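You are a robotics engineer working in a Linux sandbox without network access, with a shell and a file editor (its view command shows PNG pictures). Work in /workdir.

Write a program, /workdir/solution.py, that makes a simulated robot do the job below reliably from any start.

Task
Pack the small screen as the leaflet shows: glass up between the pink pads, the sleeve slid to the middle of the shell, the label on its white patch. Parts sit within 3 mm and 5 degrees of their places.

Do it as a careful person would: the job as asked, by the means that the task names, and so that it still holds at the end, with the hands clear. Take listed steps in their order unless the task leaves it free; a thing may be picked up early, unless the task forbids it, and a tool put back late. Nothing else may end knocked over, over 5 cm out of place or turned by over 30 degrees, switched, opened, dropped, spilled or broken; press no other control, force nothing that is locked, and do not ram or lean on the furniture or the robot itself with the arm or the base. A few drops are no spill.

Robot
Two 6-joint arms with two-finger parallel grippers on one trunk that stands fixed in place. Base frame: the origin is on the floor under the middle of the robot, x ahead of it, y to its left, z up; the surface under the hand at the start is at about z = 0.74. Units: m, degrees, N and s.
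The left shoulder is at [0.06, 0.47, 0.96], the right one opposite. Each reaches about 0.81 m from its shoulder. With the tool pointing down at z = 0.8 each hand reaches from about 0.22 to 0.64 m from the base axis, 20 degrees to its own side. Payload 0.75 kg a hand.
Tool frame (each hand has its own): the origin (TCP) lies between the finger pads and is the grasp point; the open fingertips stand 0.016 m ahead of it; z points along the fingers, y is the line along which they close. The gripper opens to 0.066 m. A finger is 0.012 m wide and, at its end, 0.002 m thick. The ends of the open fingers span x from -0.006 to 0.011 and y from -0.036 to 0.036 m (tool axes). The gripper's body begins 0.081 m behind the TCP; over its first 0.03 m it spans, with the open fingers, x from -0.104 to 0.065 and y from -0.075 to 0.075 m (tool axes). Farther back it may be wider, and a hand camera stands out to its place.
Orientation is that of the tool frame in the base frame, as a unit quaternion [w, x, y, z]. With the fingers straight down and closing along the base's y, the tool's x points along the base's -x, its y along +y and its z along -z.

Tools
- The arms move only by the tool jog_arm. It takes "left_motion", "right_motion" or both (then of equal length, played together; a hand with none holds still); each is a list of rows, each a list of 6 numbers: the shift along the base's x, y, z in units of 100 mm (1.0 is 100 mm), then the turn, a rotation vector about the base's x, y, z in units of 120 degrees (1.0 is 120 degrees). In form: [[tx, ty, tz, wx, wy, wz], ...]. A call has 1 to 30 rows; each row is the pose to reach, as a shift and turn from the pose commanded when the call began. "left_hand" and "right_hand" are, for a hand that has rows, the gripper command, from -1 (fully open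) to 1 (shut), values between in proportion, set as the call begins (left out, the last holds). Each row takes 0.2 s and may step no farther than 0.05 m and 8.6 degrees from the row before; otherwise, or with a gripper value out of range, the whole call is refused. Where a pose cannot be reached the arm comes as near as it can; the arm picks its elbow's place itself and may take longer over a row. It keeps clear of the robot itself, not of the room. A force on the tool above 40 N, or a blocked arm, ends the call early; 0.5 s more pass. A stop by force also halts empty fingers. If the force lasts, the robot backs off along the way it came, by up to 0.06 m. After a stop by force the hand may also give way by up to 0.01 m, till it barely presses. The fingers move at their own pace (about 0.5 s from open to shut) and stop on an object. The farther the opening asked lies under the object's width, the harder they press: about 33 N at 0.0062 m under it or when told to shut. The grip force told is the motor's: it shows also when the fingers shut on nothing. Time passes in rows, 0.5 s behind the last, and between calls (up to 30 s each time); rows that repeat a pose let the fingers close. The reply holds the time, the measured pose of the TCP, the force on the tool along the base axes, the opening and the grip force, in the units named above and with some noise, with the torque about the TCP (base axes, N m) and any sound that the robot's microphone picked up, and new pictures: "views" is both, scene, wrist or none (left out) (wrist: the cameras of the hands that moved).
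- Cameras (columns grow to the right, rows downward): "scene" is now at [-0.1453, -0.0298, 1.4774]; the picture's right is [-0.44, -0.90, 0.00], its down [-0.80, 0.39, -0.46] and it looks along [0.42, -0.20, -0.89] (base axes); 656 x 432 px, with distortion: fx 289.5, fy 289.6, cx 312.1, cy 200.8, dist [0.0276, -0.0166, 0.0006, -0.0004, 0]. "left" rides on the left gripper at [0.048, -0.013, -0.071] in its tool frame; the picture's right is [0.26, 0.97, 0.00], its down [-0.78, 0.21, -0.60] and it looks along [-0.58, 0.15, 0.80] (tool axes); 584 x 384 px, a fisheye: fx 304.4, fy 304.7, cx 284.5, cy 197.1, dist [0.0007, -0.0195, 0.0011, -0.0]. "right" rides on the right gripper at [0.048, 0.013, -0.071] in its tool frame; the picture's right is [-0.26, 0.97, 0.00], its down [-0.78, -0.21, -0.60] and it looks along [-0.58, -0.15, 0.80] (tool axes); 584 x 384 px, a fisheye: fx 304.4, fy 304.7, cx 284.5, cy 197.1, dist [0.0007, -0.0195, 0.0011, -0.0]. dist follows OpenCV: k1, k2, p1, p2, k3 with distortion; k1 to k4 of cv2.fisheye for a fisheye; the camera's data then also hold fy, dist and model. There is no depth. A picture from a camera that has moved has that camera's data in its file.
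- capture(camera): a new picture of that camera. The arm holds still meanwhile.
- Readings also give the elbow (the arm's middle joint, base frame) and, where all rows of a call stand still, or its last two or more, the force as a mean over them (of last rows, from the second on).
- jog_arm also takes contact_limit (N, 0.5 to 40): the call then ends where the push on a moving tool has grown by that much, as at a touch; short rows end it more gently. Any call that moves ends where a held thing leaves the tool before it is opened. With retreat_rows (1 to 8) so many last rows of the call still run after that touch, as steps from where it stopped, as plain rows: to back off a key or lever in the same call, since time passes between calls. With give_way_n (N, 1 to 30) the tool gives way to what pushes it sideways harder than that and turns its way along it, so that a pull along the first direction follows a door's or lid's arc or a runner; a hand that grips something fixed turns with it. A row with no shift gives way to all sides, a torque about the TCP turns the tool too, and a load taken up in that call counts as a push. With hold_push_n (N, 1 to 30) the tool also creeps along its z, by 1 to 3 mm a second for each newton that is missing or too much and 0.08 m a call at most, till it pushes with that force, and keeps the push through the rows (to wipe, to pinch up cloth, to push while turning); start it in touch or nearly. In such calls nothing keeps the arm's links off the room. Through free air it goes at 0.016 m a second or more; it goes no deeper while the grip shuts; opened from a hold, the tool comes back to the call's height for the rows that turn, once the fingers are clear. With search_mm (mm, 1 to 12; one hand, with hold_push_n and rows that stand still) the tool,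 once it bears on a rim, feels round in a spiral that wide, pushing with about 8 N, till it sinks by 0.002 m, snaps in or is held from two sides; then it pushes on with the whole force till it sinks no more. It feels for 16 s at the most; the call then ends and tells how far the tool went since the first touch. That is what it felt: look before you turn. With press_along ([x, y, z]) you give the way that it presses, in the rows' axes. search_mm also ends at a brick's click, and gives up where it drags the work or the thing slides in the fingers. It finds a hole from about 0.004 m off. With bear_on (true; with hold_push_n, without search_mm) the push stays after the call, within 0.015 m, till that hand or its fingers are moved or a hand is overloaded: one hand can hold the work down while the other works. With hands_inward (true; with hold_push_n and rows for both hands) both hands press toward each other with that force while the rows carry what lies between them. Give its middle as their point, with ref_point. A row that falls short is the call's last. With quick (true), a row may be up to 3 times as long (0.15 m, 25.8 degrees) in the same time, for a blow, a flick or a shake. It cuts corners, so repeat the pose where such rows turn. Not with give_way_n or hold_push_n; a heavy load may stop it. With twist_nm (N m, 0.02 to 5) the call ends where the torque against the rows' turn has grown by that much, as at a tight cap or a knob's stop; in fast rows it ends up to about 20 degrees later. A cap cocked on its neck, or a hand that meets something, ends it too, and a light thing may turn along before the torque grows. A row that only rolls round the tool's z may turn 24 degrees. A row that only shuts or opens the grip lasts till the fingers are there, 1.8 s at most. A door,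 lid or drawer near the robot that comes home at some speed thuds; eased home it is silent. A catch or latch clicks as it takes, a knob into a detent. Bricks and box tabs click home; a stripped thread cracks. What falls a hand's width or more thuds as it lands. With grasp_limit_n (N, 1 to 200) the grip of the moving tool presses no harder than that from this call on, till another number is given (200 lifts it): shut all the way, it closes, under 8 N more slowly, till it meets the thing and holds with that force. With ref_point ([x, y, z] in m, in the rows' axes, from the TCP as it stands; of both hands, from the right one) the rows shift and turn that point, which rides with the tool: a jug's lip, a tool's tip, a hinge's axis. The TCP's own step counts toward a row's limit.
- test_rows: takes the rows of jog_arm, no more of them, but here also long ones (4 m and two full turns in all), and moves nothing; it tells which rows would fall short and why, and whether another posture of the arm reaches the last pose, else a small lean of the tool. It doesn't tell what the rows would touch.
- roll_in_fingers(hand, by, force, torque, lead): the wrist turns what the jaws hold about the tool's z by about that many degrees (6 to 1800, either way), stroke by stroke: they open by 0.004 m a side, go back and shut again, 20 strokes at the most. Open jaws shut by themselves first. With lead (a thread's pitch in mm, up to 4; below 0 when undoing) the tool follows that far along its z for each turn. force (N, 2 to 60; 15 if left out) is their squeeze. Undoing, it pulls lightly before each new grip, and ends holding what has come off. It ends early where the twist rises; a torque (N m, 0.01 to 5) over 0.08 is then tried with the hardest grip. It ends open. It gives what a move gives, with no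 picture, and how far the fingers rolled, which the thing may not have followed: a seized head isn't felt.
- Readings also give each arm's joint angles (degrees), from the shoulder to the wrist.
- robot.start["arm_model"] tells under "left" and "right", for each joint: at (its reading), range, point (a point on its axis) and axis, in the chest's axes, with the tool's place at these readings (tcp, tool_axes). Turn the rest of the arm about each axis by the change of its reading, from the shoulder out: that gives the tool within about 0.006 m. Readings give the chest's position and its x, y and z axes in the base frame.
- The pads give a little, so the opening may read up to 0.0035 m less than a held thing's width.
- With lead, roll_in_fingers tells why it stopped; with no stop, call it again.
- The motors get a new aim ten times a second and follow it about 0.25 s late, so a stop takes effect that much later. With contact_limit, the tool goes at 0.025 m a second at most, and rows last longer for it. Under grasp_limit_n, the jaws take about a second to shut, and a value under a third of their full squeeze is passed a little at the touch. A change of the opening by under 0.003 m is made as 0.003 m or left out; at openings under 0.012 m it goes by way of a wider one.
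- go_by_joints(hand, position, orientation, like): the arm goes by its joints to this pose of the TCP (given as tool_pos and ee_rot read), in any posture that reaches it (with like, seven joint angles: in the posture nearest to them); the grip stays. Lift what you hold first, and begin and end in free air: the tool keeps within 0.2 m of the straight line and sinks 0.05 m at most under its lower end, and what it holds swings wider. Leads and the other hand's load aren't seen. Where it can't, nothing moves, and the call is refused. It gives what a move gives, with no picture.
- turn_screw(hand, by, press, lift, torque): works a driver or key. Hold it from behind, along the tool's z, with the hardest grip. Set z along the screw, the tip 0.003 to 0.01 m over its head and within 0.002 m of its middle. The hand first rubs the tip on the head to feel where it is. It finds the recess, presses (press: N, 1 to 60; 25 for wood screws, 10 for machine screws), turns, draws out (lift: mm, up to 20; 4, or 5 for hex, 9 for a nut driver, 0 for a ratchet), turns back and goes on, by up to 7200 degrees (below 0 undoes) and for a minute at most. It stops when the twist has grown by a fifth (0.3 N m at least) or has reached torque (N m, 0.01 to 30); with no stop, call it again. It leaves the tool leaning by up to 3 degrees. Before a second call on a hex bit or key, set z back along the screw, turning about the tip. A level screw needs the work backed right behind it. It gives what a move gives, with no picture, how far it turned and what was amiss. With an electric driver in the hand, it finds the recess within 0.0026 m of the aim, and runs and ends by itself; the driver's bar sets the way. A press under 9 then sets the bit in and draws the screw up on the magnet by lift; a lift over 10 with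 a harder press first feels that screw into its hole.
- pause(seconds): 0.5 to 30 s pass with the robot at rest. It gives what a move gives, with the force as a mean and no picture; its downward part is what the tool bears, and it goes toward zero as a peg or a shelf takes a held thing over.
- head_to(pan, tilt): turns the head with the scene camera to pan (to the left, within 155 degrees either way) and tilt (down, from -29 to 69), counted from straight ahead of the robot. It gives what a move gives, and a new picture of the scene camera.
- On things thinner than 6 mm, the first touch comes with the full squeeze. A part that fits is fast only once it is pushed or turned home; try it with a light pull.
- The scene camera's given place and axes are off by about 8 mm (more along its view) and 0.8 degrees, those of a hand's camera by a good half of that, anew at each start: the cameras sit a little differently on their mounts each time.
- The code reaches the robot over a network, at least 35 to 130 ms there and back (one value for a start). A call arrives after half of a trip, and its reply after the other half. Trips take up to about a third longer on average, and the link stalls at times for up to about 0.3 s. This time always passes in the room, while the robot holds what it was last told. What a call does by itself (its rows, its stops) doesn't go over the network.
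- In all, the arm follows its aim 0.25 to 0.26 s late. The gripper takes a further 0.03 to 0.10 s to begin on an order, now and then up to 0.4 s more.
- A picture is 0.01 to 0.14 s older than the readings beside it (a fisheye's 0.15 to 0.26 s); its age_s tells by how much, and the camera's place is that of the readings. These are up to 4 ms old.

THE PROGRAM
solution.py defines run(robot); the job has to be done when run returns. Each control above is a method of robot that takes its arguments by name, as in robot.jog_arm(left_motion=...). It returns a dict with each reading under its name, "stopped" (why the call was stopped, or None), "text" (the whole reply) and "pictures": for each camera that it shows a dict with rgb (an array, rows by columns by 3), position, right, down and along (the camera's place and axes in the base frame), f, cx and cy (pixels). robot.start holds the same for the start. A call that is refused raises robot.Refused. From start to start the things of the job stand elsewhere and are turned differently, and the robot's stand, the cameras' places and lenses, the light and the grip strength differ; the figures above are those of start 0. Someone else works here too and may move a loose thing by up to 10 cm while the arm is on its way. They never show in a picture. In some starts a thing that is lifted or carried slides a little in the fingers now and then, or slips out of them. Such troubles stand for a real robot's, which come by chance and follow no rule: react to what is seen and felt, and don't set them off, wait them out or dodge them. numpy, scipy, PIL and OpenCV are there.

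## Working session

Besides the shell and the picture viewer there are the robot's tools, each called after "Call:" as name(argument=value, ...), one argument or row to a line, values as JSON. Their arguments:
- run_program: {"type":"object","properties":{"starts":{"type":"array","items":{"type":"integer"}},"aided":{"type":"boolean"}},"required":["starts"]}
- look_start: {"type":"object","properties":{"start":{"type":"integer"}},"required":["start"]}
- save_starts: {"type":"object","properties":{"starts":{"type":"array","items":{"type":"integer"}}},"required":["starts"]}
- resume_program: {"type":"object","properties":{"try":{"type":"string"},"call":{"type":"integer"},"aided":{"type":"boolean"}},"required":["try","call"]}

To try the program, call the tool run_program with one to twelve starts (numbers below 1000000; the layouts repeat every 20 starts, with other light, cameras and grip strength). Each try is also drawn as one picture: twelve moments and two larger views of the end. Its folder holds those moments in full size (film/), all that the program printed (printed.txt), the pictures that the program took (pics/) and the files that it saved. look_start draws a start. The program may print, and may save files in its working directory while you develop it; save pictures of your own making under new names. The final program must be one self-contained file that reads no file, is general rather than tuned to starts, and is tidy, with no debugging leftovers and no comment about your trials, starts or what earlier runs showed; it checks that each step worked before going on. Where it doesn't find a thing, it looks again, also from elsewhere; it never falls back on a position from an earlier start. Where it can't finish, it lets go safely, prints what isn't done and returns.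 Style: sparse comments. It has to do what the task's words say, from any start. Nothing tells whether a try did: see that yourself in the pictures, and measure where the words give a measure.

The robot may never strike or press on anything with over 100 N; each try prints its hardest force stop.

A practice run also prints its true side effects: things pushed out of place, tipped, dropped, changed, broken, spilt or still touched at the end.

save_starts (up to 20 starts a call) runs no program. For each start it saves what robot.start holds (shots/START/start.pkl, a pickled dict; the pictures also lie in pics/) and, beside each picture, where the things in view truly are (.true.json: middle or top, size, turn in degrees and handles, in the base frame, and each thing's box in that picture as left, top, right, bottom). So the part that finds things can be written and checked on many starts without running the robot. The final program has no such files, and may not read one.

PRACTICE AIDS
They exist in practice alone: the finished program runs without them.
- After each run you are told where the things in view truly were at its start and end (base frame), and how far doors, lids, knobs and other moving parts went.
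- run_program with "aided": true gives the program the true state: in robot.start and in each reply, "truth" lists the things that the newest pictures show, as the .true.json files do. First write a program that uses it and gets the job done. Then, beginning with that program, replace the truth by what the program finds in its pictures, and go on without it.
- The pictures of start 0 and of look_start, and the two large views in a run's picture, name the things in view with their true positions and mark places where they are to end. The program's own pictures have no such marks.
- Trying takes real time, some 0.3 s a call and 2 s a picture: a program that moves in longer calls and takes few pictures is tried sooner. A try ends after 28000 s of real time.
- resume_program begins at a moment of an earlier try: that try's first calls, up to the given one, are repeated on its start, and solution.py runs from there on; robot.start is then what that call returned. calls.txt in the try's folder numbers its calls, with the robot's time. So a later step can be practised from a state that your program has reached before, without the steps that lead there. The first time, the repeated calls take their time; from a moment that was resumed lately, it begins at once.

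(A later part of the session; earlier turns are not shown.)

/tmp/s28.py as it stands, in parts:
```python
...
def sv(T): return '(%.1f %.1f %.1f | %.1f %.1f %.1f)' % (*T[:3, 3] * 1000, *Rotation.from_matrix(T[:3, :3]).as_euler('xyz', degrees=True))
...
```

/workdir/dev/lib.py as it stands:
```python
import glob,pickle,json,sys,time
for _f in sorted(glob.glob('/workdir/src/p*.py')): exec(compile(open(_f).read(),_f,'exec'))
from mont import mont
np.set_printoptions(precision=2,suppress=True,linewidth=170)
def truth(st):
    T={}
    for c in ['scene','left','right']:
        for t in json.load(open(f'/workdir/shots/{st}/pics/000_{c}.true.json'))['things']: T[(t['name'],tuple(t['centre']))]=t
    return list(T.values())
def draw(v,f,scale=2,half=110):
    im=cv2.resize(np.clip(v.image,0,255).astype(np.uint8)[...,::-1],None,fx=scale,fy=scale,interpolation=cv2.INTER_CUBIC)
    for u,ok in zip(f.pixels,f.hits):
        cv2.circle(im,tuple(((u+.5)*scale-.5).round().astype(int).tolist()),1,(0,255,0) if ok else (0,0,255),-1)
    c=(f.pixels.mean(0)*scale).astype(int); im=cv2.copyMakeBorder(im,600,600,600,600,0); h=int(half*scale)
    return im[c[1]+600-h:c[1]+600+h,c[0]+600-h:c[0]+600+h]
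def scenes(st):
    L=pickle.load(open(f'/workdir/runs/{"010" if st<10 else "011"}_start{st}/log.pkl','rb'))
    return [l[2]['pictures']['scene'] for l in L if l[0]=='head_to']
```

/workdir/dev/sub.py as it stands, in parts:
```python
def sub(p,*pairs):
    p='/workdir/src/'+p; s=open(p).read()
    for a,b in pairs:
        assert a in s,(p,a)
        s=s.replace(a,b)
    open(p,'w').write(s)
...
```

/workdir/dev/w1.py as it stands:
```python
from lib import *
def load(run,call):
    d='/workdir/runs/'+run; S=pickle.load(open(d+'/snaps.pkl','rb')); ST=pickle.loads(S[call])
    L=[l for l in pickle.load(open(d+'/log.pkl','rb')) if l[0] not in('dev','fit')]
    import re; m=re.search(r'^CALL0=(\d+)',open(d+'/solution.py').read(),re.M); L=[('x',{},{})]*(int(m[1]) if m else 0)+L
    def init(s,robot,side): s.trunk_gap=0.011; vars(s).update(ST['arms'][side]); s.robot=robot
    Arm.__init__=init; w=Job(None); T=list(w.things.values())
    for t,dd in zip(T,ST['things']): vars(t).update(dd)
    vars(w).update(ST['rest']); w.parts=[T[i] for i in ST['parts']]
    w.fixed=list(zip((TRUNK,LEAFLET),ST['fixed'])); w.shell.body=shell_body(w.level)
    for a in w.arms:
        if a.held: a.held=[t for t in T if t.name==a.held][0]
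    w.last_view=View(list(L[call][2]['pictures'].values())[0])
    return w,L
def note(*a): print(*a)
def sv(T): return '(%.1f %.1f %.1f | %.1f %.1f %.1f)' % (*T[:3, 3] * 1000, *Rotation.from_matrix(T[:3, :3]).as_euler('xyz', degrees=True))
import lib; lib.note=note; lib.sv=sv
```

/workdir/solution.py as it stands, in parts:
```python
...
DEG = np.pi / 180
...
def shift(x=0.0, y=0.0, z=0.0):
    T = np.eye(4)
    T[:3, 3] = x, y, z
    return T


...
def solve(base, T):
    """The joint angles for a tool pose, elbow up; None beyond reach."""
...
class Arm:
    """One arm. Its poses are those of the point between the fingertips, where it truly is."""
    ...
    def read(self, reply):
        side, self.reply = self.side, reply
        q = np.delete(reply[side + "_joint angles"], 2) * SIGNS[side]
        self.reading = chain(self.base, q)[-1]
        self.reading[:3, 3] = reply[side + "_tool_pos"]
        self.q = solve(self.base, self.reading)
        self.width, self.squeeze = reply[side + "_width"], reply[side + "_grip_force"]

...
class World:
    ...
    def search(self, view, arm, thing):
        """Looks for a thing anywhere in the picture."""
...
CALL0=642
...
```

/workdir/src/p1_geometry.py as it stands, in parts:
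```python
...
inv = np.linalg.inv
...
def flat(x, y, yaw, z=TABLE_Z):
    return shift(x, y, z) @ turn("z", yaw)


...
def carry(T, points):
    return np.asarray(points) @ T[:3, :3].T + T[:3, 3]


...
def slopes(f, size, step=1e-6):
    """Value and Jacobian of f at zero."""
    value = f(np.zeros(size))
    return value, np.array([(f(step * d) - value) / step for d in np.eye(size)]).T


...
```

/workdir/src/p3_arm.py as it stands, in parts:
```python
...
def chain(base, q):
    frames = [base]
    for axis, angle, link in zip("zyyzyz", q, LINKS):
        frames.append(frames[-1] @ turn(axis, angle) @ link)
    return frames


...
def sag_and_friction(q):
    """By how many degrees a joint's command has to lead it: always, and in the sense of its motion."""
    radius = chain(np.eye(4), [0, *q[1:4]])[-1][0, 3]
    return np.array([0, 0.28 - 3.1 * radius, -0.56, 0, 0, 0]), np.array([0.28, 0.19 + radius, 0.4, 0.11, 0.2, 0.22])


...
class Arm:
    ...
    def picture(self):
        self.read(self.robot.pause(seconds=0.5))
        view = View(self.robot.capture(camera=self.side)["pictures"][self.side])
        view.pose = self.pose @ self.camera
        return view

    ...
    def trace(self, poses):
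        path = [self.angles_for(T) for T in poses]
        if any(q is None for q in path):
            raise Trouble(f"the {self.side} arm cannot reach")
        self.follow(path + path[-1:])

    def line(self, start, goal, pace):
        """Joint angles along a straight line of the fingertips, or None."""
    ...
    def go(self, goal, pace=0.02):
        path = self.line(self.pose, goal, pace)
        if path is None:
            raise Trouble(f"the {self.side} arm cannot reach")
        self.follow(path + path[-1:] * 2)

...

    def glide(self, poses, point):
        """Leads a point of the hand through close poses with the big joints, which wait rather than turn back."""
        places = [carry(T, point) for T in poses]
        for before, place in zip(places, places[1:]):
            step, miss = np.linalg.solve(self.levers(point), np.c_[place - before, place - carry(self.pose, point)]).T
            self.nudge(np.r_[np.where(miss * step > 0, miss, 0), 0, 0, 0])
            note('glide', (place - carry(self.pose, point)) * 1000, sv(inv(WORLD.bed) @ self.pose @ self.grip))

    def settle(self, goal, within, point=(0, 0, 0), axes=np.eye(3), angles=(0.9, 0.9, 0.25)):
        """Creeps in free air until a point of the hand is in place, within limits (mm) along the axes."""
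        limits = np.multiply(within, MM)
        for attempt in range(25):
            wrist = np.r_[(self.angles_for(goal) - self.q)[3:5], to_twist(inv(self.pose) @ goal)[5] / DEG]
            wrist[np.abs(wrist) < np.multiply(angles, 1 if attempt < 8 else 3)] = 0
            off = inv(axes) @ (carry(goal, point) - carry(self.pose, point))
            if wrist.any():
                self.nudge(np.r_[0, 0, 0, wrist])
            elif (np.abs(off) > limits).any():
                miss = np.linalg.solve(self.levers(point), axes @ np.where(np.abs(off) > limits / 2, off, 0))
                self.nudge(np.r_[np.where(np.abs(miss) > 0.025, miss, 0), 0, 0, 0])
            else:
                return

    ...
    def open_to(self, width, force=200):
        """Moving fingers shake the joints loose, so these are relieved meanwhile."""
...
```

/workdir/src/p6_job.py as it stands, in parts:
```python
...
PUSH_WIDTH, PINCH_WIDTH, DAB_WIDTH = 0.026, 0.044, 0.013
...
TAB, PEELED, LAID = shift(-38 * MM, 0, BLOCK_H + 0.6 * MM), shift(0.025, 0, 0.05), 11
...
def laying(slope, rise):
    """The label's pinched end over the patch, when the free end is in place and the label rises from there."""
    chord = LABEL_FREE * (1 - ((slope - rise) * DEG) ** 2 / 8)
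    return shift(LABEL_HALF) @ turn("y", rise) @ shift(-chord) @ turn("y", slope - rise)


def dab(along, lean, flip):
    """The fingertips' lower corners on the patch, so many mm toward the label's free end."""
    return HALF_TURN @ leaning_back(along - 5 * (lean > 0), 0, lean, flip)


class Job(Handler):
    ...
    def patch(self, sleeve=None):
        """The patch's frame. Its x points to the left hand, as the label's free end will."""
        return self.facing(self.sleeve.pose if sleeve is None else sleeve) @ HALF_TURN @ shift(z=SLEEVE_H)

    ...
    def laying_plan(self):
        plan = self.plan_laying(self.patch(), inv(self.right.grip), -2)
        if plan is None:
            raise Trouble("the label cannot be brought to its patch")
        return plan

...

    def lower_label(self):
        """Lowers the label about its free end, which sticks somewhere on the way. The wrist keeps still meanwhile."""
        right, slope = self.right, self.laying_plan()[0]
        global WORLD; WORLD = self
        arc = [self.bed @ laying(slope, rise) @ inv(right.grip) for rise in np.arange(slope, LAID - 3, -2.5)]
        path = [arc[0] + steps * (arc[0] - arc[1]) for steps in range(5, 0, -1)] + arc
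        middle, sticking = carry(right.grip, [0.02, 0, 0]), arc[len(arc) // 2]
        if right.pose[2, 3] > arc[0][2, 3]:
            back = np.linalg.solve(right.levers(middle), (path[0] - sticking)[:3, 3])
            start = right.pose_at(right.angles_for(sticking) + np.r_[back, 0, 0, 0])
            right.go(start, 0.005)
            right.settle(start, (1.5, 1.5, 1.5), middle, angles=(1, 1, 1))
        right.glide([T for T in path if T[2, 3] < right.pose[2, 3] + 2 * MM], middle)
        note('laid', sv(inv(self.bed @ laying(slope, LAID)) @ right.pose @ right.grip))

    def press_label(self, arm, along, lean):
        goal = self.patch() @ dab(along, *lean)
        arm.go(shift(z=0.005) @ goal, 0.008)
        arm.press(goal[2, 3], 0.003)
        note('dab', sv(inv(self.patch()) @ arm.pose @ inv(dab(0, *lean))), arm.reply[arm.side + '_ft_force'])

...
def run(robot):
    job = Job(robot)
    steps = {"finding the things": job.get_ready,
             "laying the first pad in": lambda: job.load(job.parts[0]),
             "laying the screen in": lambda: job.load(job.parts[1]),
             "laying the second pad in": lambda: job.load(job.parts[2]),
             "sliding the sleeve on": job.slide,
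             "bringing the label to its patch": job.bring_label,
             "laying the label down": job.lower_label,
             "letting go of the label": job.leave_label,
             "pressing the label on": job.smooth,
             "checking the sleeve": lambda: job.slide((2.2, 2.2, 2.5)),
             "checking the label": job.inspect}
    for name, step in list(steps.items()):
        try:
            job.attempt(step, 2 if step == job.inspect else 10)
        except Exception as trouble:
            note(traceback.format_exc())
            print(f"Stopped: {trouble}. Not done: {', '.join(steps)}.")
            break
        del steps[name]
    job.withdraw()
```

```bash
cd /workdir/dev; cat lg2.py; cat y7.py; cat res.py; ls ../runs | tail -30 | tr '\n' ' '; cat n.sh
```

```text
from w1 import *
import sys,re
run,a,b,side=sys.argv[1],int(sys.argv[2]),int(sys.argv[3]),sys.argv[4]
d='/workdir/runs/'+run
L=[l for l in pickle.load(open(d+'/log.pkl','rb')) if l[0] not in('dev','fit')]
m=re.search(r'^CALL0=(\d+)',open(d+'/solution.py').read(),re.M); L=[('x',{},{})]*(int(m[1]) if m else 0)+L
S=pickle.load(open(d+'/snaps.pkl','rb'))
class A: pass
arm=Arm.__new__(Arm); arm.side=side; arm.base=shift(0.06,0.47 if side=='left' else -0.47,0.96)
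# integrate commands backward from the last snapshot
k=max(S); cmd=pickle.loads(S[k])['arms'][side]['command']; C={}
for n in range(k,a-2,-1):
    C[n]=cmd
    if L[n][0]=='jog_arm' and side+'_motion' in L[n][1]:
        r=np.array(L[n][1][side+'_motion'][-1]); P=np.eye(4); P[:3,:3]=Rotation.from_rotvec(r[3:]*120*DEG).as_matrix().T@cmd[:3,:3]; P[:3,3]=cmd[:3,3]-r[:3]/10; cmd=P
np.set_printoptions(precision=2,suppress=True,linewidth=200,formatter={'float':'{:6.2f}'.format})
q0=None
for n in range(a,b+1):
    if 'left_width' not in L[n][2]: continue
    arm.read(L[n][2]); c=solve(arm.base,C[n]); sag,fr=sag_and_friction(arm.q)
    if q0 is None: q0=arm.q; c0=c; print('q',q0,'fr',fr)
    print(n,'dq',arm.q-q0,'dcmd',(c-c0)[:3],'lead',c-arm.q-sag); q0=arm.q; c0=c
def run(robot):
    w=restore(robot); left,right=w.left,w.right
    w.picture(right); from_right=w.sight(right); w.picture(left)
    across = w.sight(left) @ inv(from_right)
    seen = w.read_label(left, across @ right.grip)
    right.grip, w.bed = inv(across) @ seen, right.pose @ from_right
    w.lower_label(); w.picture(left); print('sleeve moved',sv(inv(w.bed)@left.pose@w.sight(left))); w.leave_label()
    left.go(shift(z=0.02)@left.pose,0.008); left.open_to(OPEN); right.go(shift(z=0.02)@right.pose,0.008); right.open_to(OPEN)
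    w.inspect()
# res.py RUN CALL codefile : builds solution.py that goes on from the world state at that call (a look)
import sys,pickle,base64,zlib,glob,os,subprocess
d=glob.glob('/workdir/runs/'+sys.argv[1])[0]; call=int(sys.argv[2])
if os.path.exists(d+'/snaps.pkl'):
    S=pickle.load(open(d+'/snaps.pkl','rb')); assert call in S,sorted(S); blob=S[call]
else:
    from replay import *
    G,loc=replay(sys.argv[1],call+1); h=open('/workdir/dev/hook.py').read(); exec(h[h.index('def snapshot'):h.index('SNAPS={}')],G); blob=G['snapshot'](loc['run']['w'])
open('/workdir/dev/xr.py','w').write('''

import base64,zlib,pickle
CALL0=%d
STATE=pickle.loads(zlib.decompress(base64.b64decode(%r)))
def restore(robot):
    def init(s,robot,side): s.trunk_gap=0.011; vars(s).update(STATE['arms'][side]); s.robot=robot
    Arm.__init__=init; w=Job(robot); T=list(w.things.values())
    for t,d in zip(T,STATE['things']): vars(t).update(d)
    vars(w).update(STATE['rest']); w.last_view=None; w.parts=[T[i] for i in STATE['parts']]
    w.fixed=list(zip((TRUNK,LEAFLET),STATE['fixed'])); w.shell.body=shell_body(w.level)
    for a in w.arms:
        if a.held: a.held=[t for t in T if t.name==a.held][0]
    return w
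'''%(call,base64.b64encode(zlib.compress(blob)))+open('/workdir/dev/'+sys.argv[3]).read())
print(subprocess.run('./build.sh dev/xr.py dev/hook.py',shell=True,cwd='/workdir',capture_output=True,text=True).stdout)
030_start4 031_start10 031_start3 032_start10 032_start3 033_start10 034_start10 035_start10 036_start10 037_start20 037_start24 037_start26 037_start31 038_start6 039_start26 040_start26 041_start20 041_start24 041_start26 041_start31 042_start24 043_start40 043_start41 043_start42 043_start43 043_start45 043_start51 044_start40 045_start40 046_start51 #!/bin/bash
# n.sh run a b : notes between calls a and b, compact
awk -v a=${2:-0} -v b=${3:-99999} '{n=substr($1,2)+0; if ($1 ~ /^\[/) p=(n>=a && n<=b); if (p) print}' /workdir/runs/$1/notes.txt | grep -vE '^\[[0-9]*\] look.* ok | rest  |open . 66' | sed -E 's/ +/ /g; s/ dq .*//' | cut -c1-135
```

```bash
cd /workdir; cat src/p1_geometry.py
```

```text
"""Packs the small screen: pad, screen and pad into the shell, the sleeve over it, the label on top.

Parts are located by fitting their outlines to the hand cameras' pictures. The same fits calibrate
the arms' joint offsets, and the fingers in view calibrate the cameras' mounts.
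"""
import collections
import contextlib
import functools
import itertools

import cv2
import numpy as np
from scipy.spatial import ConvexHull
from scipy.spatial.transform import Rotation

MM = 0.001
DEG = np.pi / 180
TABLE_Z = 0.74
inv = np.linalg.inv
norm = np.linalg.norm


class Trouble(Exception):
    """A step that cannot go on as planned."""


# ---------------------------------------------------------------- geometry

def shift(x=0.0, y=0.0, z=0.0):
    T = np.eye(4)
    T[:3, 3] = x, y, z
    return T


def turn(axis, degrees):
    c, s = np.cos(degrees * DEG), np.sin(degrees * DEG)
    i, j = {"x": (1, 2), "y": (2, 0), "z": (0, 1)}[axis]
    T = np.eye(4)
    T[i, i], T[i, j], T[j, i], T[j, j] = c, -s, s, c
    return T


HALF_TURN = turn("z", 180)


def flat(x, y, yaw, z=TABLE_Z):
    return shift(x, y, z) @ turn("z", yaw)


def yaw_of(T):
    return np.arctan2(T[1, 0], T[0, 0]) / DEG


def tilt_of(T):
    return np.arccos(np.clip(T[2, 2], -1, 1)) / DEG


def wrap(angle, period=360):
    return (angle + period / 2) % period - period / 2


def from_twist(x):
    T = shift(*x[:3])
    T[:3, :3] = cv2.Rodrigues(np.array(x[3:], float))[0]
    return T


def to_twist(T):
    return np.r_[T[:3, 3], Rotation.from_matrix(T[:3, :3]).as_rotvec()]


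def blend(A, B, f):
    return A @ from_twist(f * to_twist(inv(A) @ B))


def carry(T, points):
    return np.asarray(points) @ T[:3, :3].T + T[:3, 3]


def unit(v):
    return v / (norm(v, axis=-1, keepdims=True) + 1e-12)


def slopes(f, size, step=1e-6):
    """Value and Jacobian of f at zero."""
    value = f(np.zeros(size))
    return value, np.array([(f(step * d) - value) / step for d in np.eye(size)]).T


def box(x0, x1, y0, y1, z0, z1):
    return np.array(list(itertools.product((x0, x1), (y0, y1), (z0, z1))), float)


def rounded(half_x, half_y, radius, z0, z1):
    cut = radius * 0.6
    return np.vstack([box(-half_x, half_x, cut - half_y, half_y - cut, z0, z1),
                      box(cut - half_x, half_x - cut, -half_y, half_y, z0, z1)])


class Body:
    """Convex pieces (corners in mm, each with a colour) and points along their edges."""

    def __init__(self, pieces, gap=3):
        self.planes, points, tangents = [], [], []
        self.colours = np.array([colour for _, colour in pieces] + [GROUND])
        self.corners = np.vstack([corners for corners, _ in pieces]) * MM
        for corners, _ in pieces:
            hull = ConvexHull(corners)
            planes = np.unique(hull.equations.round(6), axis=0)
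            self.planes.append(planes * [1, 1, 1, MM])
            touch = np.abs(corners @ planes[:, :3].T + planes[:, 3]) < 0.01
            for i, j in itertools.combinations(hull.vertices, 2):
                edge = corners[j] - corners[i]
                if (touch[i] & touch[j]).sum() > 1 and norm(edge) > 4.5:
                    n = int(np.ceil(norm(edge) / gap))
                    points += [corners[i] + edge * (k + 0.5) / n for k in range(n)]
                    tangents += [unit(edge)] * n
        self.points, self.tangents = np.array(points) * MM, np.array(tangents)

    def cast(self, T, rays):
        """Depth and colour where the rays of a camera meet the body, which it sees at T."""
        eye, rays = inv(T)[:3, 3], rays @ T[:3, :3]
        depths = []
        for planes in self.planes:
            rate = rays @ planes[:, :3].T + 1e-12
            t = -(planes[:, :3] @ eye + planes[:, 3]) / rate
            enter, leave = np.where(rate < 0, t, 0).max(1), np.where(rate > 0, t, FAR).min(1)
            depths.append(np.where(enter < leave, enter, FAR + 1))
        depths = np.array(depths + [np.full(len(rays), FAR)])
        return depths.min(0), self.colours[depths.argmin(0)]

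    def distance(self, T, points):
        """A lower bound of the distance of the points from the body at T."""
        local = carry(inv(T), points)
        return np.min([(local @ p[:, :3].T + p[:, 3]).max(-1) for p in self.planes], axis=0)


# ---------------------------------------------------------------- the things, each with its origin under its middle

FAR = 9.0
GROUND, GREY, PINK, DARK, BLACK, NAVY, LINER, WHITE, FILLING = range(9)
FLOOR, PAD_H, SCREEN_H, SHELL_H, SLEEVE_H, RIB_H, BLOCK_H = np.array([2, 4, 3.6, 14, 17.2, 14, 45.2]) * MM
SHELL_HALF, SLEEVE_HALF, LABEL_HALF, LABEL_FREE = np.array([56.8, 48, 25, 36]) * MM


def shell_body(level):
    """The shell, filled up to a level."""
    pieces = [(box(-16.9, 16.9, -24.3, 24.3, 0, 1.7), GREY)]
    if level > FLOOR:
        pieces.append((box(-49.9, 49.9, -25.3, 25.3, 1.6, level / MM), FILLING))
    nose = np.vstack([box(49.8, 52.6, -28.13, 28.13, 0, 14), box(56.85, 56.85, -25.7, 25.7, 4, 11.7)[:4]])
    for end in (1, -1):
        pieces += [(nose * [end, 1, 1], GREY), (box(16.9, 49.8, -25.2, 25.2, 0, 1.7) * [end, 1, 1], GREY)]
        pieces += [(box(16.9, 49.8, 25.2, 28.13, 0, 14) * [end, side, 1], GREY) for side in (1, -1)]
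    return Body(pieces)


def pad_body(width):
    return Body([(box(-49, 49, -width / MM / 2, width / MM / 2, 2.2, 3), PINK)], gap=2)


def sleeve_body(width):
    scale = [1, width / MM / 59.7, 1]
    return Body([(box(-48, 48, -29.85, 29.85, 0, 17) * scale, DARK),
                 (box(-28.9, 28.9, -18.1, 18.1, 16, 17.02) * scale, WHITE)])


SHELL, SLEEVE = shell_body(FLOOR), sleeve_body(0.0597)
# The pads' and the screen's edges are rounded, so their outlines lie a little below their tops.
PAD = pad_body(0.049)
SCREEN = Body([(rounded(49, 24.4, 5, 2.3, 2.6), BLACK), (box(-37.25, 37.25, -24.42, 24.42, 2.28, 2.62), NAVY)], gap=2)
SQUEEZED = {PAD: pad_body, SLEEVE: sleeve_body}
REST = Body([(box(-65.2, 65.2, -145, 145, 0, 3.5), DARK)]
            + [(box(x - 3.5, x + 3.5, -139.5, 139.5, 3.5, 14), DARK) for x in (-27, 27)], gap=5)
BLOCK_PIECES = [(np.vstack([rounded(34.7, 34.7, 2.8, 1.6, 43), box(-32, 32, -32, 32, 0, 45)]), DARK),
                (box(-33, 32.8, -30, 30, 44, 45.1), LINER)]
BLOCK = Body(BLOCK_PIECES + [(box(-52, -2, -13, 13, 45.05, 45.3), WHITE)])
# The label's origin is where it is pinched.
LABEL = Body([(box(-14, 36, -13, 13, -0.1, 0.1), GREY)], gap=1.5)
LEAFLET = Body([(np.vstack([box(0, 200, -215, 215, 0, 1), box(135, 160, -215, 215, 268, 269)]), WHITE)], gap=50)
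TRUNK = Body([(box(-300, 165, -630, 630, 755, 835), DARK)]
             + [(box(-30, 135, y - 75, y + 75, 835, 915), DARK) for y in (-470, 470)], gap=500)

TIP = shift(3.5 * MM, 0, 15.7 * MM)
OPEN = 0.066


@functools.lru_cache(None)
def hand_body(opening):
    """The gripper about its fingertips, for an opening in mm."""
    tip = np.vstack([box(-2, 9, 0, 2, 16, 16)[::2], box(-24, 24, 0, 22, -42, -42)[::2]])
    pieces = [piece + [0, opening / 2, 0] for piece in (tip, box(-25, 30, 0, 26, -78, -36))]
    pieces += [piece * [1, -1, 1] for piece in pieces]
    pieces += [box(-23, 23, -76, 76, -102, -76), box(-36, 28, -32, 32, -225, -100),
               box(-110, -36, -25, 25, -132, -93), box(22, 65, -27, 27, -90, -62)]
    return Body([(piece - TIP[:3, 3] / MM, DARK) for piece in pieces], gap=14)


@functools.lru_cache(None)
def finger_shade(opening):
    """What the fingers may hide from their own camera."""
    tip = np.vstack([box(-3, 10, -0.7, 3, 17, 17)[::2], box(-27, 28, 0, 30, -50, -50)[::2], [[20, 23, -30]]])
    pieces = [piece + [0, opening / 2, 0] for piece in (tip, box(-20, 30, 0, 42, -80, -32))]
    return Body([(piece * [1, side, 1], DARK) for piece in pieces for side in (1, -1)], gap=100)
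```

```bash
cd /workdir/dev; cat > g1.py <<'EOF'
from w1 import *
import sys,re,glob,os
rows=[]
for d in sorted(glob.glob('/workdir/runs/0[34]*')):
    if not os.path.exists(d+'/snaps.pkl') or not os.path.exists(d+'/log.pkl'): continue
    L=[l for l in pickle.load(open(d+'/log.pkl','rb')) if l[0] not in('dev','fit')]
    m=re.search(r'^CALL0=(\d+)',open(d+'/solution.py').read(),re.M); c0=int(m[1]) if m else 0; L=[('x',{},{})]*c0+L
    S=pickle.load(open(d+'/snaps.pkl','rb'))
    if not S: continue
    for side in('left','right'):
        arm=Arm.__new__(Arm); arm.side=side; arm.base=shift(0.06,0.47 if side=='left' else -0.47,0.96)
        C={}; cmd=None
        for n in range(max(S),c0,-1):
            if n in S: cmd=pickle.loads(S[n])['arms'][side]['command']
            C[n]=cmd
            if L[n][0]=='go_by_joints' and L[n][1]['hand']==side: cmd=None
            if cmd is not None and L[n][0]=='jog_arm' and side+'_motion' in L[n][1]:
                r=np.array(L[n][1][side+'_motion'][-1]); P=np.eye(4); P[:3,:3]=Rotation.from_rotvec(r[3:]*120*DEG).as_matrix().T@cmd[:3,:3]; P[:3,3]=cmd[:3,3]-r[:3]/10; cmd=P
        q0=None
        for n in range(c0+1,max(S)):
            if 'left_width' not in L[n][2]: continue
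            arm.read(L[n][2])
            if C.get(n) is None or arm.q is None: q0=None; continue
            c=solve(arm.base,C[n])
            if c is None: q0=None; continue
            if q0 is not None and L[n][0]=='jog_arm' and side+'_motion' in L[n][1]:
                rows.append((os.path.basename(d),n,side,arm.q.copy(),c,arm.q-q0,c-cc,len(L[n][1][side+'_motion']),side+'_hand' in L[n][1],arm.reading[2,3],np.array(L[n][2][side+'_ft_force'])))
            q0=arm.q.copy(); cc=c
    print(os.path.basename(d),len(rows),end='; ')
pickle.dump(rows,open('leads.pkl','wb'))
EOF
time python g1.py
```

```text
030_start4 38; 031_start10 481; 031_start3 759; 033_start10 800; 034_start10 887; 035_start10 897; 036_start10 976; 037_start20 1115; 037_start24 1321; 037_start26 1506; 037_start31 1645; 039_start26 1666; 040_start26 1683; 041_start20 1973; 041_start24 2683; 041_start26 3018; 041_start31 3295; 042_start24 3436; 043_start40 3704; 043_start41 4008; 043_start42 4315; 043_start43 4606; 043_start45 4933; 043_start51 5523; 045_start40 5553; 046_start51 5583; 
real	0m3.534s
user	0m2.512s
sys	0m1.027s
```

```bash
cd /workdir/dev; cat > g2.py <<'EOF'
from w1 import *
from scipy.optimize import least_squares
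np.set_printoptions(precision=3,suppress=True,linewidth=200)
R=pickle.load(open('leads.pkl','rb'))
def pts(q):
    F=chain(np.eye(4),q); return np.array([F[2][2,3],F[4][2,3],F[-1][2,3],carry(F[-1],[0.1,0,0])[2],carry(F[-1],[0,0.1,0])[2]])
def lev(q): return slopes(lambda d:pts(q+d),6,1e-4)[1]/DEG   # m per rad
Q=np.array([r[3] for r in R]); C=np.array([r[4] for r in R]); DQ=np.array([r[5] for r in R]); N=np.array([r[7] for r in R]); Z=np.array([r[9] for r in R])
LV=np.array([lev(q) for q in Q]); side=np.array([r[2]=='left' for r in R]); run=np.array([r[0] for r in R])
pickle.dump((Q,C,DQ,N,Z,LV,side,run),open('leads2.pkl','wb'))
for j in range(6):
    m=(np.abs(DQ[:,j])>1.0)&(Z>0.775)
    y=(C-Q)[m,j]; s=np.sign(DQ[m,j])
    old=np.array([sag_and_friction(q)[0][j]+sag_and_friction(q)[1][j]*ss for q,ss in zip(Q[m],s)])
    g=LV[m][:,:,j]; g=np.c_[g[:,0],g[:,1],g[:,2]-g[:,1],g[:,3]-g[:,2],g[:,4]-g[:,2]]
    def model(p): 
        return p[0]+g@p[1:6]+s*(p[6]+p[7]*np.abs(g@[0,1,0.5,0,0] if j<3 else g[:,2]))
    f=least_squares(lambda p:np.r_[model(p)-y,0.01*p],np.zeros(8),loss='soft_l1',f_scale=0.05)
    e=model(f.x)-y
    print(j,m.sum(),f.x,'mad new %.3f old %.3f'%(np.median(np.abs(e)),np.median(np.abs(old-y))),'p90 %.3f %.3f'%(np.percentile(np.abs(e),90),np.percentile(np.abs(old-y),90)))
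EOF
time python g2.py
```

```text
0 1815 [-0.001  0.     0.     0.     0.     0.     0.295  0.   ] mad new 0.093 old 0.096 p90 0.270 0.269
1 2287 [ 0.033  1.668  1.777  0.18  -0.379  0.149 -0.027  1.576] mad new 0.121 old 0.145 p90 0.383 0.445
2 1940 [ 0.457 -0.     4.554  1.772 -0.184 -0.235  0.851 -2.486] mad new 0.238 old 0.254 p90 0.639 0.844
3 712 [ 0.017 -0.    -0.     1.896 -0.082 -0.157  0.057  0.913] mad new 0.161 old 0.181 p90 0.554 0.606
4 2258 [ 0.02  -0.    -0.     1.316 -0.781  0.249  0.051 -0.057] mad new 0.163 old 0.217 p90 0.430 0.507
5 1922 [ 0.009 -0.    -0.     0.    -1.066  0.04   0.256  0.   ] mad new 0.193 old 0.201 p90 0.511 0.523
real	0m2.428s
user	0m3.021s
sys	0m0.064s
```

```bash
cd /workdir/dev; cat > g3.py <<'EOF'
import pickle,numpy as np,cv2
Q,C,DQ,N,Z,LV,side,run=pickle.load(open('leads2.pkl','rb'))
def plot(x,y,cols,title,w=520,h=400,yr=(-2.5,1.5)):
    im=np.full((h,w,3),255,np.uint8); x0,x1=np.percentile(x,[0.2,99.8]); x1+=1e-6
    X=lambda v:int(30+(v-x0)/(x1-x0)*(w-40)); Y=lambda v:int(h-20-(v-yr[0])/(yr[1]-yr[0])*(h-40))
    for v in np.arange(yr[0],yr[1]+.01,0.5): cv2.line(im,(30,Y(v)),(w,Y(v)),(220,220,220)); cv2.putText(im,'%.1f'%v,(0,Y(v)),0,0.35,(0,0,0))
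    for v in np.linspace(x0,x1,6): cv2.putText(im,'%.2f'%v,(X(v)-15,h-5),0,0.35,(0,0,0))
    for a,b,c in zip(x,y,cols): cv2.circle(im,(X(a),Y(b)),1,c,-1)
    cv2.putText(im,title,(60,12),0,0.5,(0,0,0)); return im
ims=[]
for j in range(6):
    m=(np.abs(DQ[:,j])>0.08)&(np.abs(DQ[:,j])<2.0)&(N<=3)
    x=[Q[:,0],-LV[:,1,1]-0.5*(LV[:,2,1]-LV[:,1,1]),-LV[:,1,2]-0.5*(LV[:,2,2]-LV[:,1,2]),-LV[:,2,3],-LV[:,2,4],-(LV[:,3,5])][j]
    ims.append(plot(x[m],(C-Q)[m,j],[(0,0,255) if d>0 else (255,0,0) for d in DQ[m,j]],'joint %d n %d'%(j,m.sum()),yr=(-2.5,1.5) if j in(1,2) else (-2,2)))
cv2.imwrite('../v/a.png',np.vstack([np.hstack(ims[:3]),np.hstack(ims[3:])]))
EOF
python g3.py
```

```text
(no output)
```

View /workdir/v/a.png

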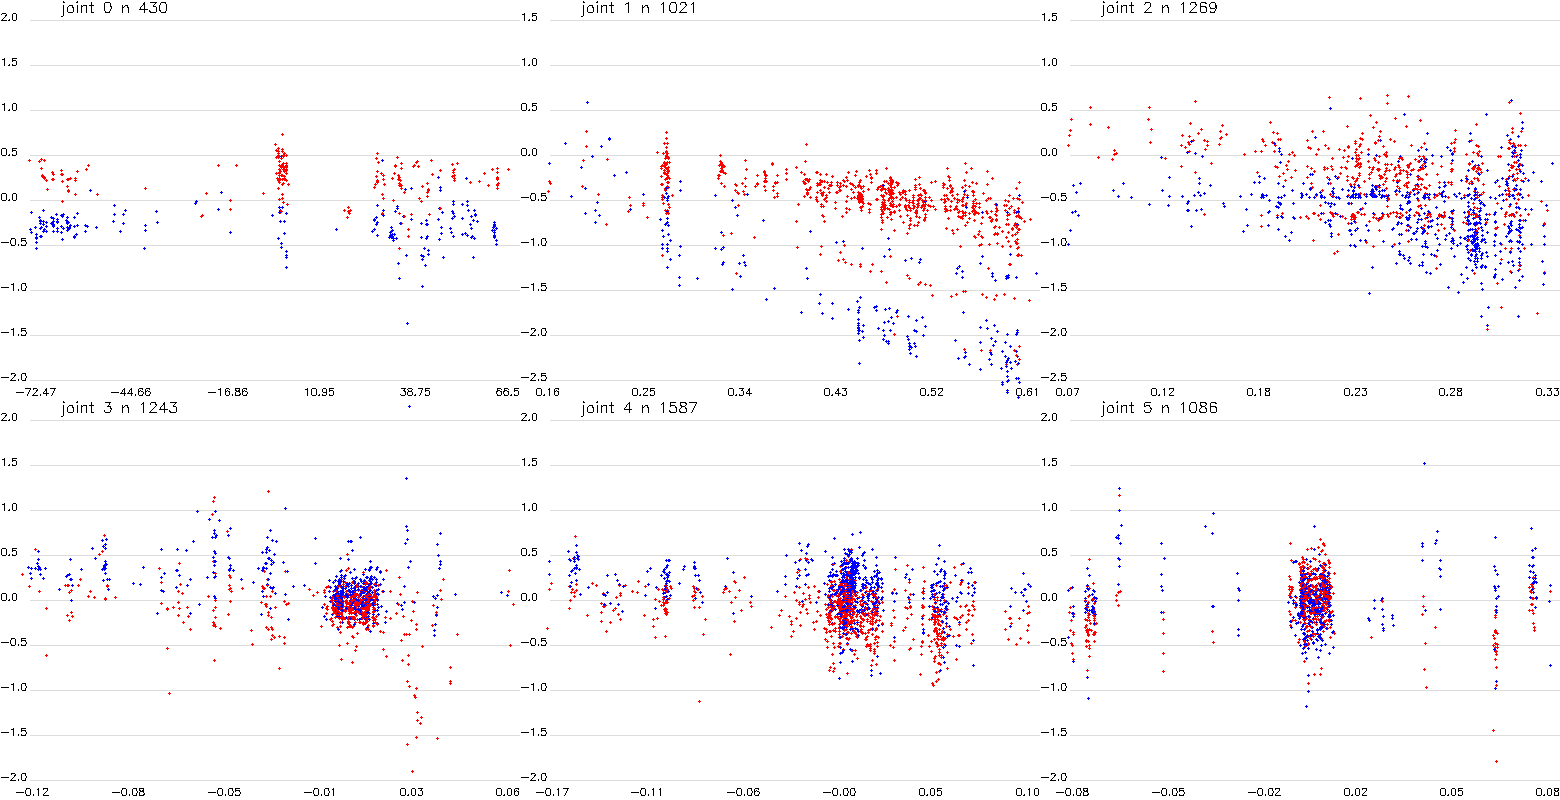

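```bash
cd /workdir/dev; grep -hE "\] (lay|pinch) " ../runs/04[13]*/notes.txt | tr '\n' ';'; echo; ./n.sh 046_start51 | cut -c1-150 | tail -32; python lg2.py 046_start51 668 684 right
```

```text
[295] pinch (60, -20, 90);[309] pinch (60, -20, 90);[323] pinch (60, -20, 90);[337] pinch (60, -20, 90);[351] pinch (60, -20, 90);[366] pinch (60, -20, 90);[380] pinch (60, -20, 90);[394] pinch (60, -20, 90);[409] pinch (60, -20, 90);[424] pinch (60, -20, 90);[245] pinch (65, 0, -90);[259] lay 40 (30, 0);[340] lay 40 (30, 0);[424] lay 40 (30, 0);[506] lay 40 (30, 0);[588] lay 40 (30, 0);[670] lay 40 (30, 0);[753] lay 40 (30, 0);[835] lay 40 (30, 0);[918] lay 40 (30, 0);[1001] lay 40 (30, 0);[308] pinch (65, 20, -90);[322] lay 50 (40, 0);[323] pinch (60, -20, 90);[348] lay 40 (30, 0);[354] pinch (50, 0, -90);[382] lay 40 (20, 180);[344] pinch (35, -20, 90);[372] lay 40 (30, 0);[359] pinch (35, 20, 90);[385] lay 40 (30, 0);[366] pinch (35, 20, -90);[390] lay 40 (30, 0);[582] pinch (50, 20, 90);[626] lay 40 (30, 0);
[644] sight right q 0.96 n 101 (-0.1 -0.2 -0.0 | -0.0 -0.0 0.1)
[646] sight left q 0.91 n 114 (0.2 -0.0 -0.2 | 0.0 0.3 0.0)
[646] read 0.92 (0.0 0.0 -0.0 | -0.0 0.0 -0.0)
[647] settle r 0 off (-0.8 0.5 0.5 | 0.1 0.1 0.2)
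[648] glide [ 0.15 -1.85 -1.34] (3.0 -0.5 29.2 | -2.1 39.3 -0.0)
[649] glide [ 0.64 -1.39 -1.46] (1.7 0.2 28.1 | -1.8 39.4 -0.1)
[650] glide [ 1.11 -0.42 1.26] (0.1 0.9 24.2 | -1.1 39.6 -0.0)
[651] glide [0.29 0.17 0.21] (-1.8 0.3 24.1 | -1.0 39.6 0.0)
[652] glide [ 1.46 -0.14 0.53] (-2.0 1.2 22.5 | -0.7 39.7 0.3)
[653] glide [1.75 0.66 0.85] (-3.6 1.7 21.0 | 0.0 39.9 0.5)
[654] glide [-2.24 -1.75 -1.43] (-3.6 -2.7 22.0 | -0.7 39.9 -0.1)
[655] glide [-1.94 -2.21 -1.61] (-3.9 -2.6 20.9 | -0.5 39.9 0.0)
[656] glide [-3.52 -2.09 -2.1 ] (-5.3 -3.9 20.0 | -0.3 40.0 -0.4)
[657] glide [-2.98 -1.39 -2.1 ] (-6.4 -3.3 18.7 | -0.1 40.2 0.0)
[658] glide [-2.82 -0.81 -0.58] (-7.5 -2.9 15.8 | 0.2 40.4 0.0)
[659] glide [-3.34 -1.3 -1.96] (-7.7 -3.5 15.7 | 0.3 40.3 -0.2)
[660] glide [-0.72 -0.84 -0.77] (-7.7 -1.2 13.0 | 1.0 40.4 0.8)
[661] glide [ 1.24 -0.43 -0.15] (-7.7 0.7 10.9 | 1.4 40.6 1.3)
[662] glide [-1.8 -2.72 -2.11] (-6.9 -2.8 11.3 | 1.1 40.4 0.9)
[663] glide [-1.44 -2.15 -1.66] (-7.4 -2.4 9.4 | 1.3 40.7 1.0)
[664] glide [-1.72 -1.57 -1.41] (-8.2 -2.4 7.6 | 1.6 40.8 1.0)
[664] laid (0.2 -2.4 1.4 | 1.0 0.8 0.8)
[666] sight left q 0.93 n 123 (0.3 -0.1 0.0 | -0.1 0.2 -0.1)
[667] open l 13.0 -> 12.9 f 0.0 moved [-0.6 1.16 -0.53]
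[669] dab (19.7 0.9 0.8 | -0.0 -0.3 -0.1) [-2.4, 4.4, 7.6]
[670] open r 13.0 -> 12.9 f 0.0 moved [-0.42 0.12 -0.62]
[680] l sleeve q 0.96 n 153 d 155 chi 2.1 inn (1.5 0.3 -0.1 | -0.1 0.4 0.0) (281.9 -122.3 739.9 | 0.0 0.0 -70.4)
[680] sight left q 0.95 n 153 (-0.0 -0.0 0.0 | -0.0 0.2 0.0)
[680] read 0.86 (1.5 -2.3 0.0 | 0.0 0.0 1.0)
q [ 40.75  29.73 136.74 123.22  43.23 -91.90] fr [  0.28   0.46   0.40   0.11   0.20   0.22]
668 dq [  0.00   0.00   0.00   0.00   0.00   0.00] dcmd [  0.00   0.00   0.00] lead [ -0.63   0.40   0.17  -0.32   0.19   0.05]
669 dq [ -0.06   0.05  -0.08  -0.19  -0.06  -0.02] dcmd [  0.00   0.00   0.00] lead [ -0.57   0.35   0.25  -0.13   0.25   0.07]
670 dq [  0.09   0.03  -0.01  -0.20   0.01  -0.02] dcmd [  0.64  -0.45  -0.20] lead [ -0.02  -0.12   0.06   0.07   0.22   0.09]
671 dq [ -5.58  -0.97   1.53  -5.82   1.33   0.22] dcmd [ -6.44  -1.39   2.23] lead [ -0.88  -0.57   0.76  -0.50   0.46   0.20]
672 dq [ -0.04  -0.03   0.03  -0.04   0.01   0.01] dcmd [  0.00   0.00   0.00] lead [ -0.84  -0.54   0.73  -0.46   0.46   0.19]
673 dq [  0.03  -0.07   0.04   0.03  -0.08   0.14] dcmd [  0.00   0.00   0.00] lead [ -0.87  -0.47   0.69  -0.48   0.54   0.05]
674 dq [ -0.26  -4.27   0.35  -3.40  -1.92   4.82] dcmd [  0.00  -4.41   0.34] lead [ -0.61  -0.61   0.67  -0.24  -0.11   0.10]
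675 dq [  0.07  -0.04  -0.03   0.10  -0.25   0.09] dcmd [  0.61   0.61  -0.67] lead [ -0.07   0.04   0.03  -0.34   0.14   0.01]
676 dq [-36.51 -31.90 -15.01 -96.49  30.66  62.23] dcmd [-36.41 -32.32 -15.70] lead [  0.03  -0.30  -0.66  -0.29   0.22   0.17]
677 dq [  2.98  -6.19  -4.66 -21.91   2.85  25.61] dcmd [  2.97  -6.31  -4.12] lead [  0.01  -0.45  -0.12  -0.36  -0.27   0.10]
678 dq [  0.02  -0.03  -0.07   0.00   0.00   0.02] dcmd [  0.00   0.00   0.00] lead [ -0.01  -0.42  -0.05  -0.36  -0.28   0.08]
679 dq [  0.04  -0.06   0.03  -0.00  -0.08  -0.05] dcmd [  0.00   0.00   0.00] lead [ -0.05  -0.36  -0.08  -0.36  -0.20   0.13]Traceback (most recent call last):
  File "/workdir/dev/lg2.py", line 19, in <module>
    if 'left_width' not in L[n][2]: continue
                           ~^^^
IndexError: list index out of range
```

```bash
cd /workdir/dev; cat > g4.py <<'EOF'
from w1 import *
Q,C,DQ,N,Z,LV,side,run=pickle.load(open('leads2.pkl','rb'))
np.set_printoptions(precision=2,suppress=True,linewidth=200)
def new(q):
    frames = chain(np.eye(4), q)
    levers = np.array([np.cross(frames[5][:3, 3] - F[:3, 3], F[:3, "xyz".index(axis)])[2] for F, axis in zip(frames, "zyyzyz")])
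    return np.array([0,0.28,0.28,0,0,0])-3.1*levers, np.array([0.28,0.19,0.19,0.11,0.2,0.22])+np.abs(levers),levers
A=np.array([sag_and_friction(q) for q in Q]); B=np.array([new(q) for q in Q])
for j in (1,2,3,4):
    lv=B[:,2,j]; edges=np.percentile(lv,[0,3,10,30,60,90,97,100])
    for a,b in zip(edges,edges[1:]):
        out=[]
        for s in(1,-1):
            m=(DQ[:,j]*s>0.15)&(np.abs(DQ[:,j])<3.0)&(lv>=a)&(lv<=b)&(np.abs(C-Q-B[:,0])[:,j]>0.12*(j<3))&(((C-Q-B[:,0])[:,j]*s>0)|(j>2))
            for M in(A,B):
                e=(C-Q-M[:,0]-s*M[:,1]*(j<3))[m,j]; out.append('%5.2f'%np.median(e) if len(e) else '  -  ')
            out.append('n%3d |'%m.sum())
        print(j,'%.2f..%.2f'%(a,b),*out)
EOF
python g4.py
```

```text
1 0.13..0.23 -0.02  0.03 n 11 | -0.02  0.06 n 14 |
1 0.23..0.27 -0.08 -0.05 n 35 |  0.12  0.17 n  9 |
1 0.27..0.40 -0.03 -0.01 n135 | -0.03  0.03 n 67 |
1 0.40..0.48  0.05  0.05 n499 | -0.06 -0.07 n124 |
1 0.48..0.58  0.08  0.10 n458 | -0.11 -0.07 n146 |
1 0.58..0.60  0.05  0.11 n 92 | -0.17 -0.02 n 57 |
1 0.60..0.64  0.16  0.27 n 50 |  0.00  0.17 n 31 |
2 0.05..0.14  0.36 -0.04 n 28 |  0.34 -0.23 n 33 |
2 0.14..0.19  0.27 -0.01 n 35 |  0.31 -0.02 n 60 |
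2 0.19..0.24  0.07 -0.10 n110 |  0.18  0.02 n129 |
2 0.24..0.28  0.01 -0.08 n146 |  0.09  0.10 n295 |
2 0.28..0.31 -0.01 -0.02 n 80 | -0.05  0.09 n213 |
2 0.31..0.32  0.02  0.04 n 37 | -0.08  0.17 n 41 |
2 0.32..0.35 -0.31 -0.24 n  4 | -0.27  0.01 n  8 |
3 -0.07..-0.05 -0.10 -0.28 n  9 |  0.24  0.06 n 18 |
3 -0.05..-0.02  0.07 -0.04 n 80 |  0.29  0.17 n 71 |
3 -0.02..-0.00 -0.03 -0.04 n269 |  0.04  0.03 n221 |
3 -0.00..0.00 -0.11 -0.11 n330 |  0.04  0.04 n314 |
3 0.00..0.01 -0.08 -0.07 n331 |  0.04  0.06 n382 |
3 0.01..0.02 -0.13 -0.11 n 82 | -0.03  0.00 n118 |
3 0.02..0.05 -0.14 -0.09 n 16 | -0.09 -0.03 n 35 |
4 -0.09..-0.07  0.24  0.02 n 33 |  0.39  0.14 n 42 |
4 -0.07..-0.04 -0.00 -0.19 n 61 |  0.15 -0.02 n 84 |
4 -0.04..-0.00 -0.04 -0.07 n230 |  0.09  0.06 n187 |
4 -0.00..0.00 -0.01 -0.01 n271 |  0.04  0.04 n316 |
4 0.00..0.03 -0.16 -0.11 n433 |  0.06  0.09 n347 |
4 0.03..0.05 -0.13 -0.04 n124 |  0.02  0.11 n 75 |
4 0.05..0.07 -0.18 -0.01 n 61 |  0.09  0.25 n 37 |
```

```bash
cd /workdir; cp -r src dev/src_046; cat > dev/e1.py <<'EOF'
exec(open('/workdir/dev/sub.py').read())
f='/workdir/src/p3_arm.py'
sub(f,('''    radius = chain(np.eye(4), [0, *q[1:4]])[-1][0, 3]
    return np.array([0, 0.28 - 3.1 * radius, -0.56, 0, 0, 0]), np.array([0.28, 0.19 + radius, 0.4, 0.11, 0.2, 0.22])
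''','''    frames = chain(np.eye(4), q)
    levers = np.array([np.cross((frames[5] - F)[:3, 3], F[:3, axis])[2] for F, axis in zip(frames, (2, 1, 1, 2, 1, 2))])
    return (0, 0.28, 0.28, 0, 0, 0) - 3.05 * levers, (0.28, 0.19, 0.17, 0.11, 0.2, 0.22) + np.abs(levers)
'''))
s=open(f).read(); a=s.index('    def glide'); b=s.index('    def settle'); open(f,'w').write(s[:a]+s[b:])
f='/workdir/src/p6_job.py'
s=open(f).read(); a=s.index('    def lower_label'); b=s.index('    def press_label')
open(f,'w').write(s[:a]+'''    def tack_label(self):
        """The right hand sets the free end down steeply, where it still slides. The left one presses it flat."""
        left, right, (slope, lean) = self.left, self.right, self.laying_plan()
        left.open_to(DAB_WIDTH)
        left.go(shift(z=0.015) @ self.patch() @ dab(28, *lean), 0.008)
        poised = self.bed @ laying(slope, steep(slope)) @ inv(right.grip)
        right.go(shift(z=0.002) @ poised, 0.005)
        right.settle(poised, (0.7, 0.7, 1.5), carry(right.grip, [0.02, 0, 0]), self.bed[:3, :3], (1, 1, 1))
        note('poised', sv(inv(self.bed @ laying(slope, steep(slope))) @ right.pose @ right.grip)); left.picture()
        self.press_label(left, 19, lean)
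        right.read(left.reply); note('tacked', sv(inv(self.bed @ laying(slope, steep(slope))) @ right.pose @ right.grip)); left.picture()
        left.go(shift(z=0.005) @ left.pose, 0.008); left.picture()

    def lower_label(self):
        right, slope = self.right, self.laying_plan()[0]
        right.trace([self.bed @ laying(slope, rise) @ inv(right.grip) for rise in np.linspace(steep(slope), LAID, 8)[1:]])
        note('laid', sv(inv(self.bed @ laying(slope, LAID)) @ right.pose @ right.grip))

'''+s[b:])
sub(f,('''def dab(along''','''def steep(slope):
    """A rise at which the label's free end touches without sticking."""
    return slope / 3 + 19


def dab(along'''),
('''             "laying the label down"''','''             "tacking the label's end": job.tack_label,
             "laying the label down"'''))
EOF
python dev/e1.py; cd dev; sed -i 's/w.lower_label(); w.picture(left)/w.tack_label(); w.lower_label(); w.picture(left)/' y7.py; python res.py 043_start51 642 y7.py
```

```text
1858 solution.py
Traceback (most recent call last):
  File "/workdir/dev/e1.py", line 3, in <module>
    sub(f,('''    radius = chain(np.eye(4), [0, *q[1:4]])[-1][0, 3]
    ~~~^^^^^^^^^^^^^^^^^^^^^^^^^^^^^^^^^^^^^^^^^^^^^^^^^^^^^^^^^^^^
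  File "<string>", line 2, in sub
FileNotFoundError: [Errno 2] No such file or directory: '/workdir/src//workdir/src/p3_arm.py'
```

Call:
resume_program(
  try="043_start51",
  call=642,
)

```text
start 51: the program ran to its end; ended at 931 s after 4 calls; force stops 0; side effects: pack label is still touched; picture: runs/047_start51/film.png
truly, at the start (base frame, m): moulded screen shell middle [0.34, -0.211, 0.747], turned -145.0 degrees; foam pad middle [0.323, 0.018, 0.756], turned -14.0 degrees; small phone screen middle [0.347, 0.11, 0.756], turned -14.0 degrees; foam pad middle [0.37, 0.202, 0.756], turned -14.0 degrees; card sleeve middle [0.48, -0.356, 0.749], turned 124.0 degrees; sleeve label middle [0.331, -0.468, 0.785], turned -11.0 degrees; label block middle [0.357, -0.473, 0.762], turned -101.0 degrees; ribbed pad rest middle [0.347, 0.11, 0.747], turned -104.0 degrees; sleeve leaflet middle [0.586, -0.07, 0.873], turned -89.0 degrees
truly, at the end (base frame, m): moulded screen shell middle [0.281, -0.123, 0.748], turned 109.0 degrees; foam pad middle [0.281, -0.124, 0.752], turned 110.0 degrees; card sleeve middle [0.282, -0.125, 0.749], turned -71.0 degrees; sleeve label middle [0.282, -0.118, 0.783], turned 109.0 degrees; ribbed pad rest middle [0.347, 0.11, 0.747], turned -104.0 degrees; sleeve leaflet middle [0.586, -0.07, 0.873], turned -89.0 degrees; label block middle [0.358, -0.473, 0.762], turned -101.0 degrees
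Traceback (most recent call last):
  File "solution.py", line 1836, in run
    try: _run(REC)
         ~~~~^^^^^
  File "solution.py", line 1770, in run
    w.tack_label(); w.lower_label(); w.picture(left); print('sleeve moved',sv(inv(w.bed)@left.pose@w.sight(left))); w.leave_label()
    ^^^^^^^^^^^^
AttributeError: 'Job' object has no attribute 'tack_label'. Did you mean: 'leave_label'?
```

```bash
cd /workdir; cat dev/sub.py; sed -i "s#^exec(open('/workdir/dev/sub.py').read())#exec(open('/workdir/dev/sub.py').read()); import os; os.chdir('/workdir/src')#; s#f='/workdir/src/#f='#" dev/e1.py; python dev/e1.py && cd dev && python res.py 043_start51 642 y7.py
```

```text
def sub(p,*pairs):
    p='/workdir/src/'+p; s=open(p).read()
    for a,b in pairs:
        assert a in s,(p,a)
        s=s.replace(a,b)
    open(p,'w').write(s)
def between(p,a,b):
    s=open('/workdir/src/'+p).read(); i=s.index(a); return s[i:s.index(b,i)]
1860 solution.py
```

Call:
resume_program(
  try="043_start51",
  call=642,
)

```text
start 51: the program ran to its end; ended at 999 s after 49 calls; force stops 0; side effects: none; picture: runs/048_start51/film.png
truly, at the start (base frame, m): moulded screen shell middle [0.34, -0.211, 0.747], turned -145.0 degrees; foam pad middle [0.323, 0.018, 0.756], turned -14.0 degrees; small phone screen middle [0.347, 0.11, 0.756], turned -14.0 degrees; foam pad middle [0.37, 0.202, 0.756], turned -14.0 degrees; card sleeve middle [0.48, -0.356, 0.749], turned 124.0 degrees; sleeve label middle [0.331, -0.468, 0.785], turned -11.0 degrees; label block middle [0.357, -0.473, 0.762], turned -101.0 degrees; ribbed pad rest middle [0.347, 0.11, 0.747], turned -104.0 degrees; sleeve leaflet middle [0.586, -0.07, 0.873], turned -89.0 degrees
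truly, at the end (base frame, m): moulded screen shell middle [0.283, -0.124, 0.748], turned 110.0 degrees; small phone screen middle [0.283, -0.125, 0.749], turned 110.0 degrees; foam pad middle [0.283, -0.125, 0.752], turned 110.0 degrees; card sleeve middle [0.284, -0.126, 0.749], turned -70.0 degrees; sleeve label middle [0.281, -0.124, 0.757], turned 110.0 degrees; ribbed pad rest middle [0.347, 0.11, 0.747], turned -104.0 degrees; sleeve leaflet middle [0.586, -0.07, 0.873], turned -89.0 degrees; label block middle [0.358, -0.473, 0.762], turned -101.0 degrees
sleeve moved (-1.4 -0.5 -0.1 | 0.2 -0.2 -0.1)
label (3.0 2.1 0.0 | 0.0 0.0 -1.0)
label (3.5 1.5 -0.0 | -0.0 0.0 0.0)
Traceback (most recent call last):
  File "solution.py", line 1838, in run
    try: _run(REC)
         ~~~~^^^^^
  File "solution.py", line 1774, in run
    w.inspect()
    ~~~~~~~~~^^
  File "solution.py", line 1702, in inspect
    raise Trouble("the label does not lie on the middle of its patch")
<run_path>.Trouble: the label does not lie on the middle of its patch
```

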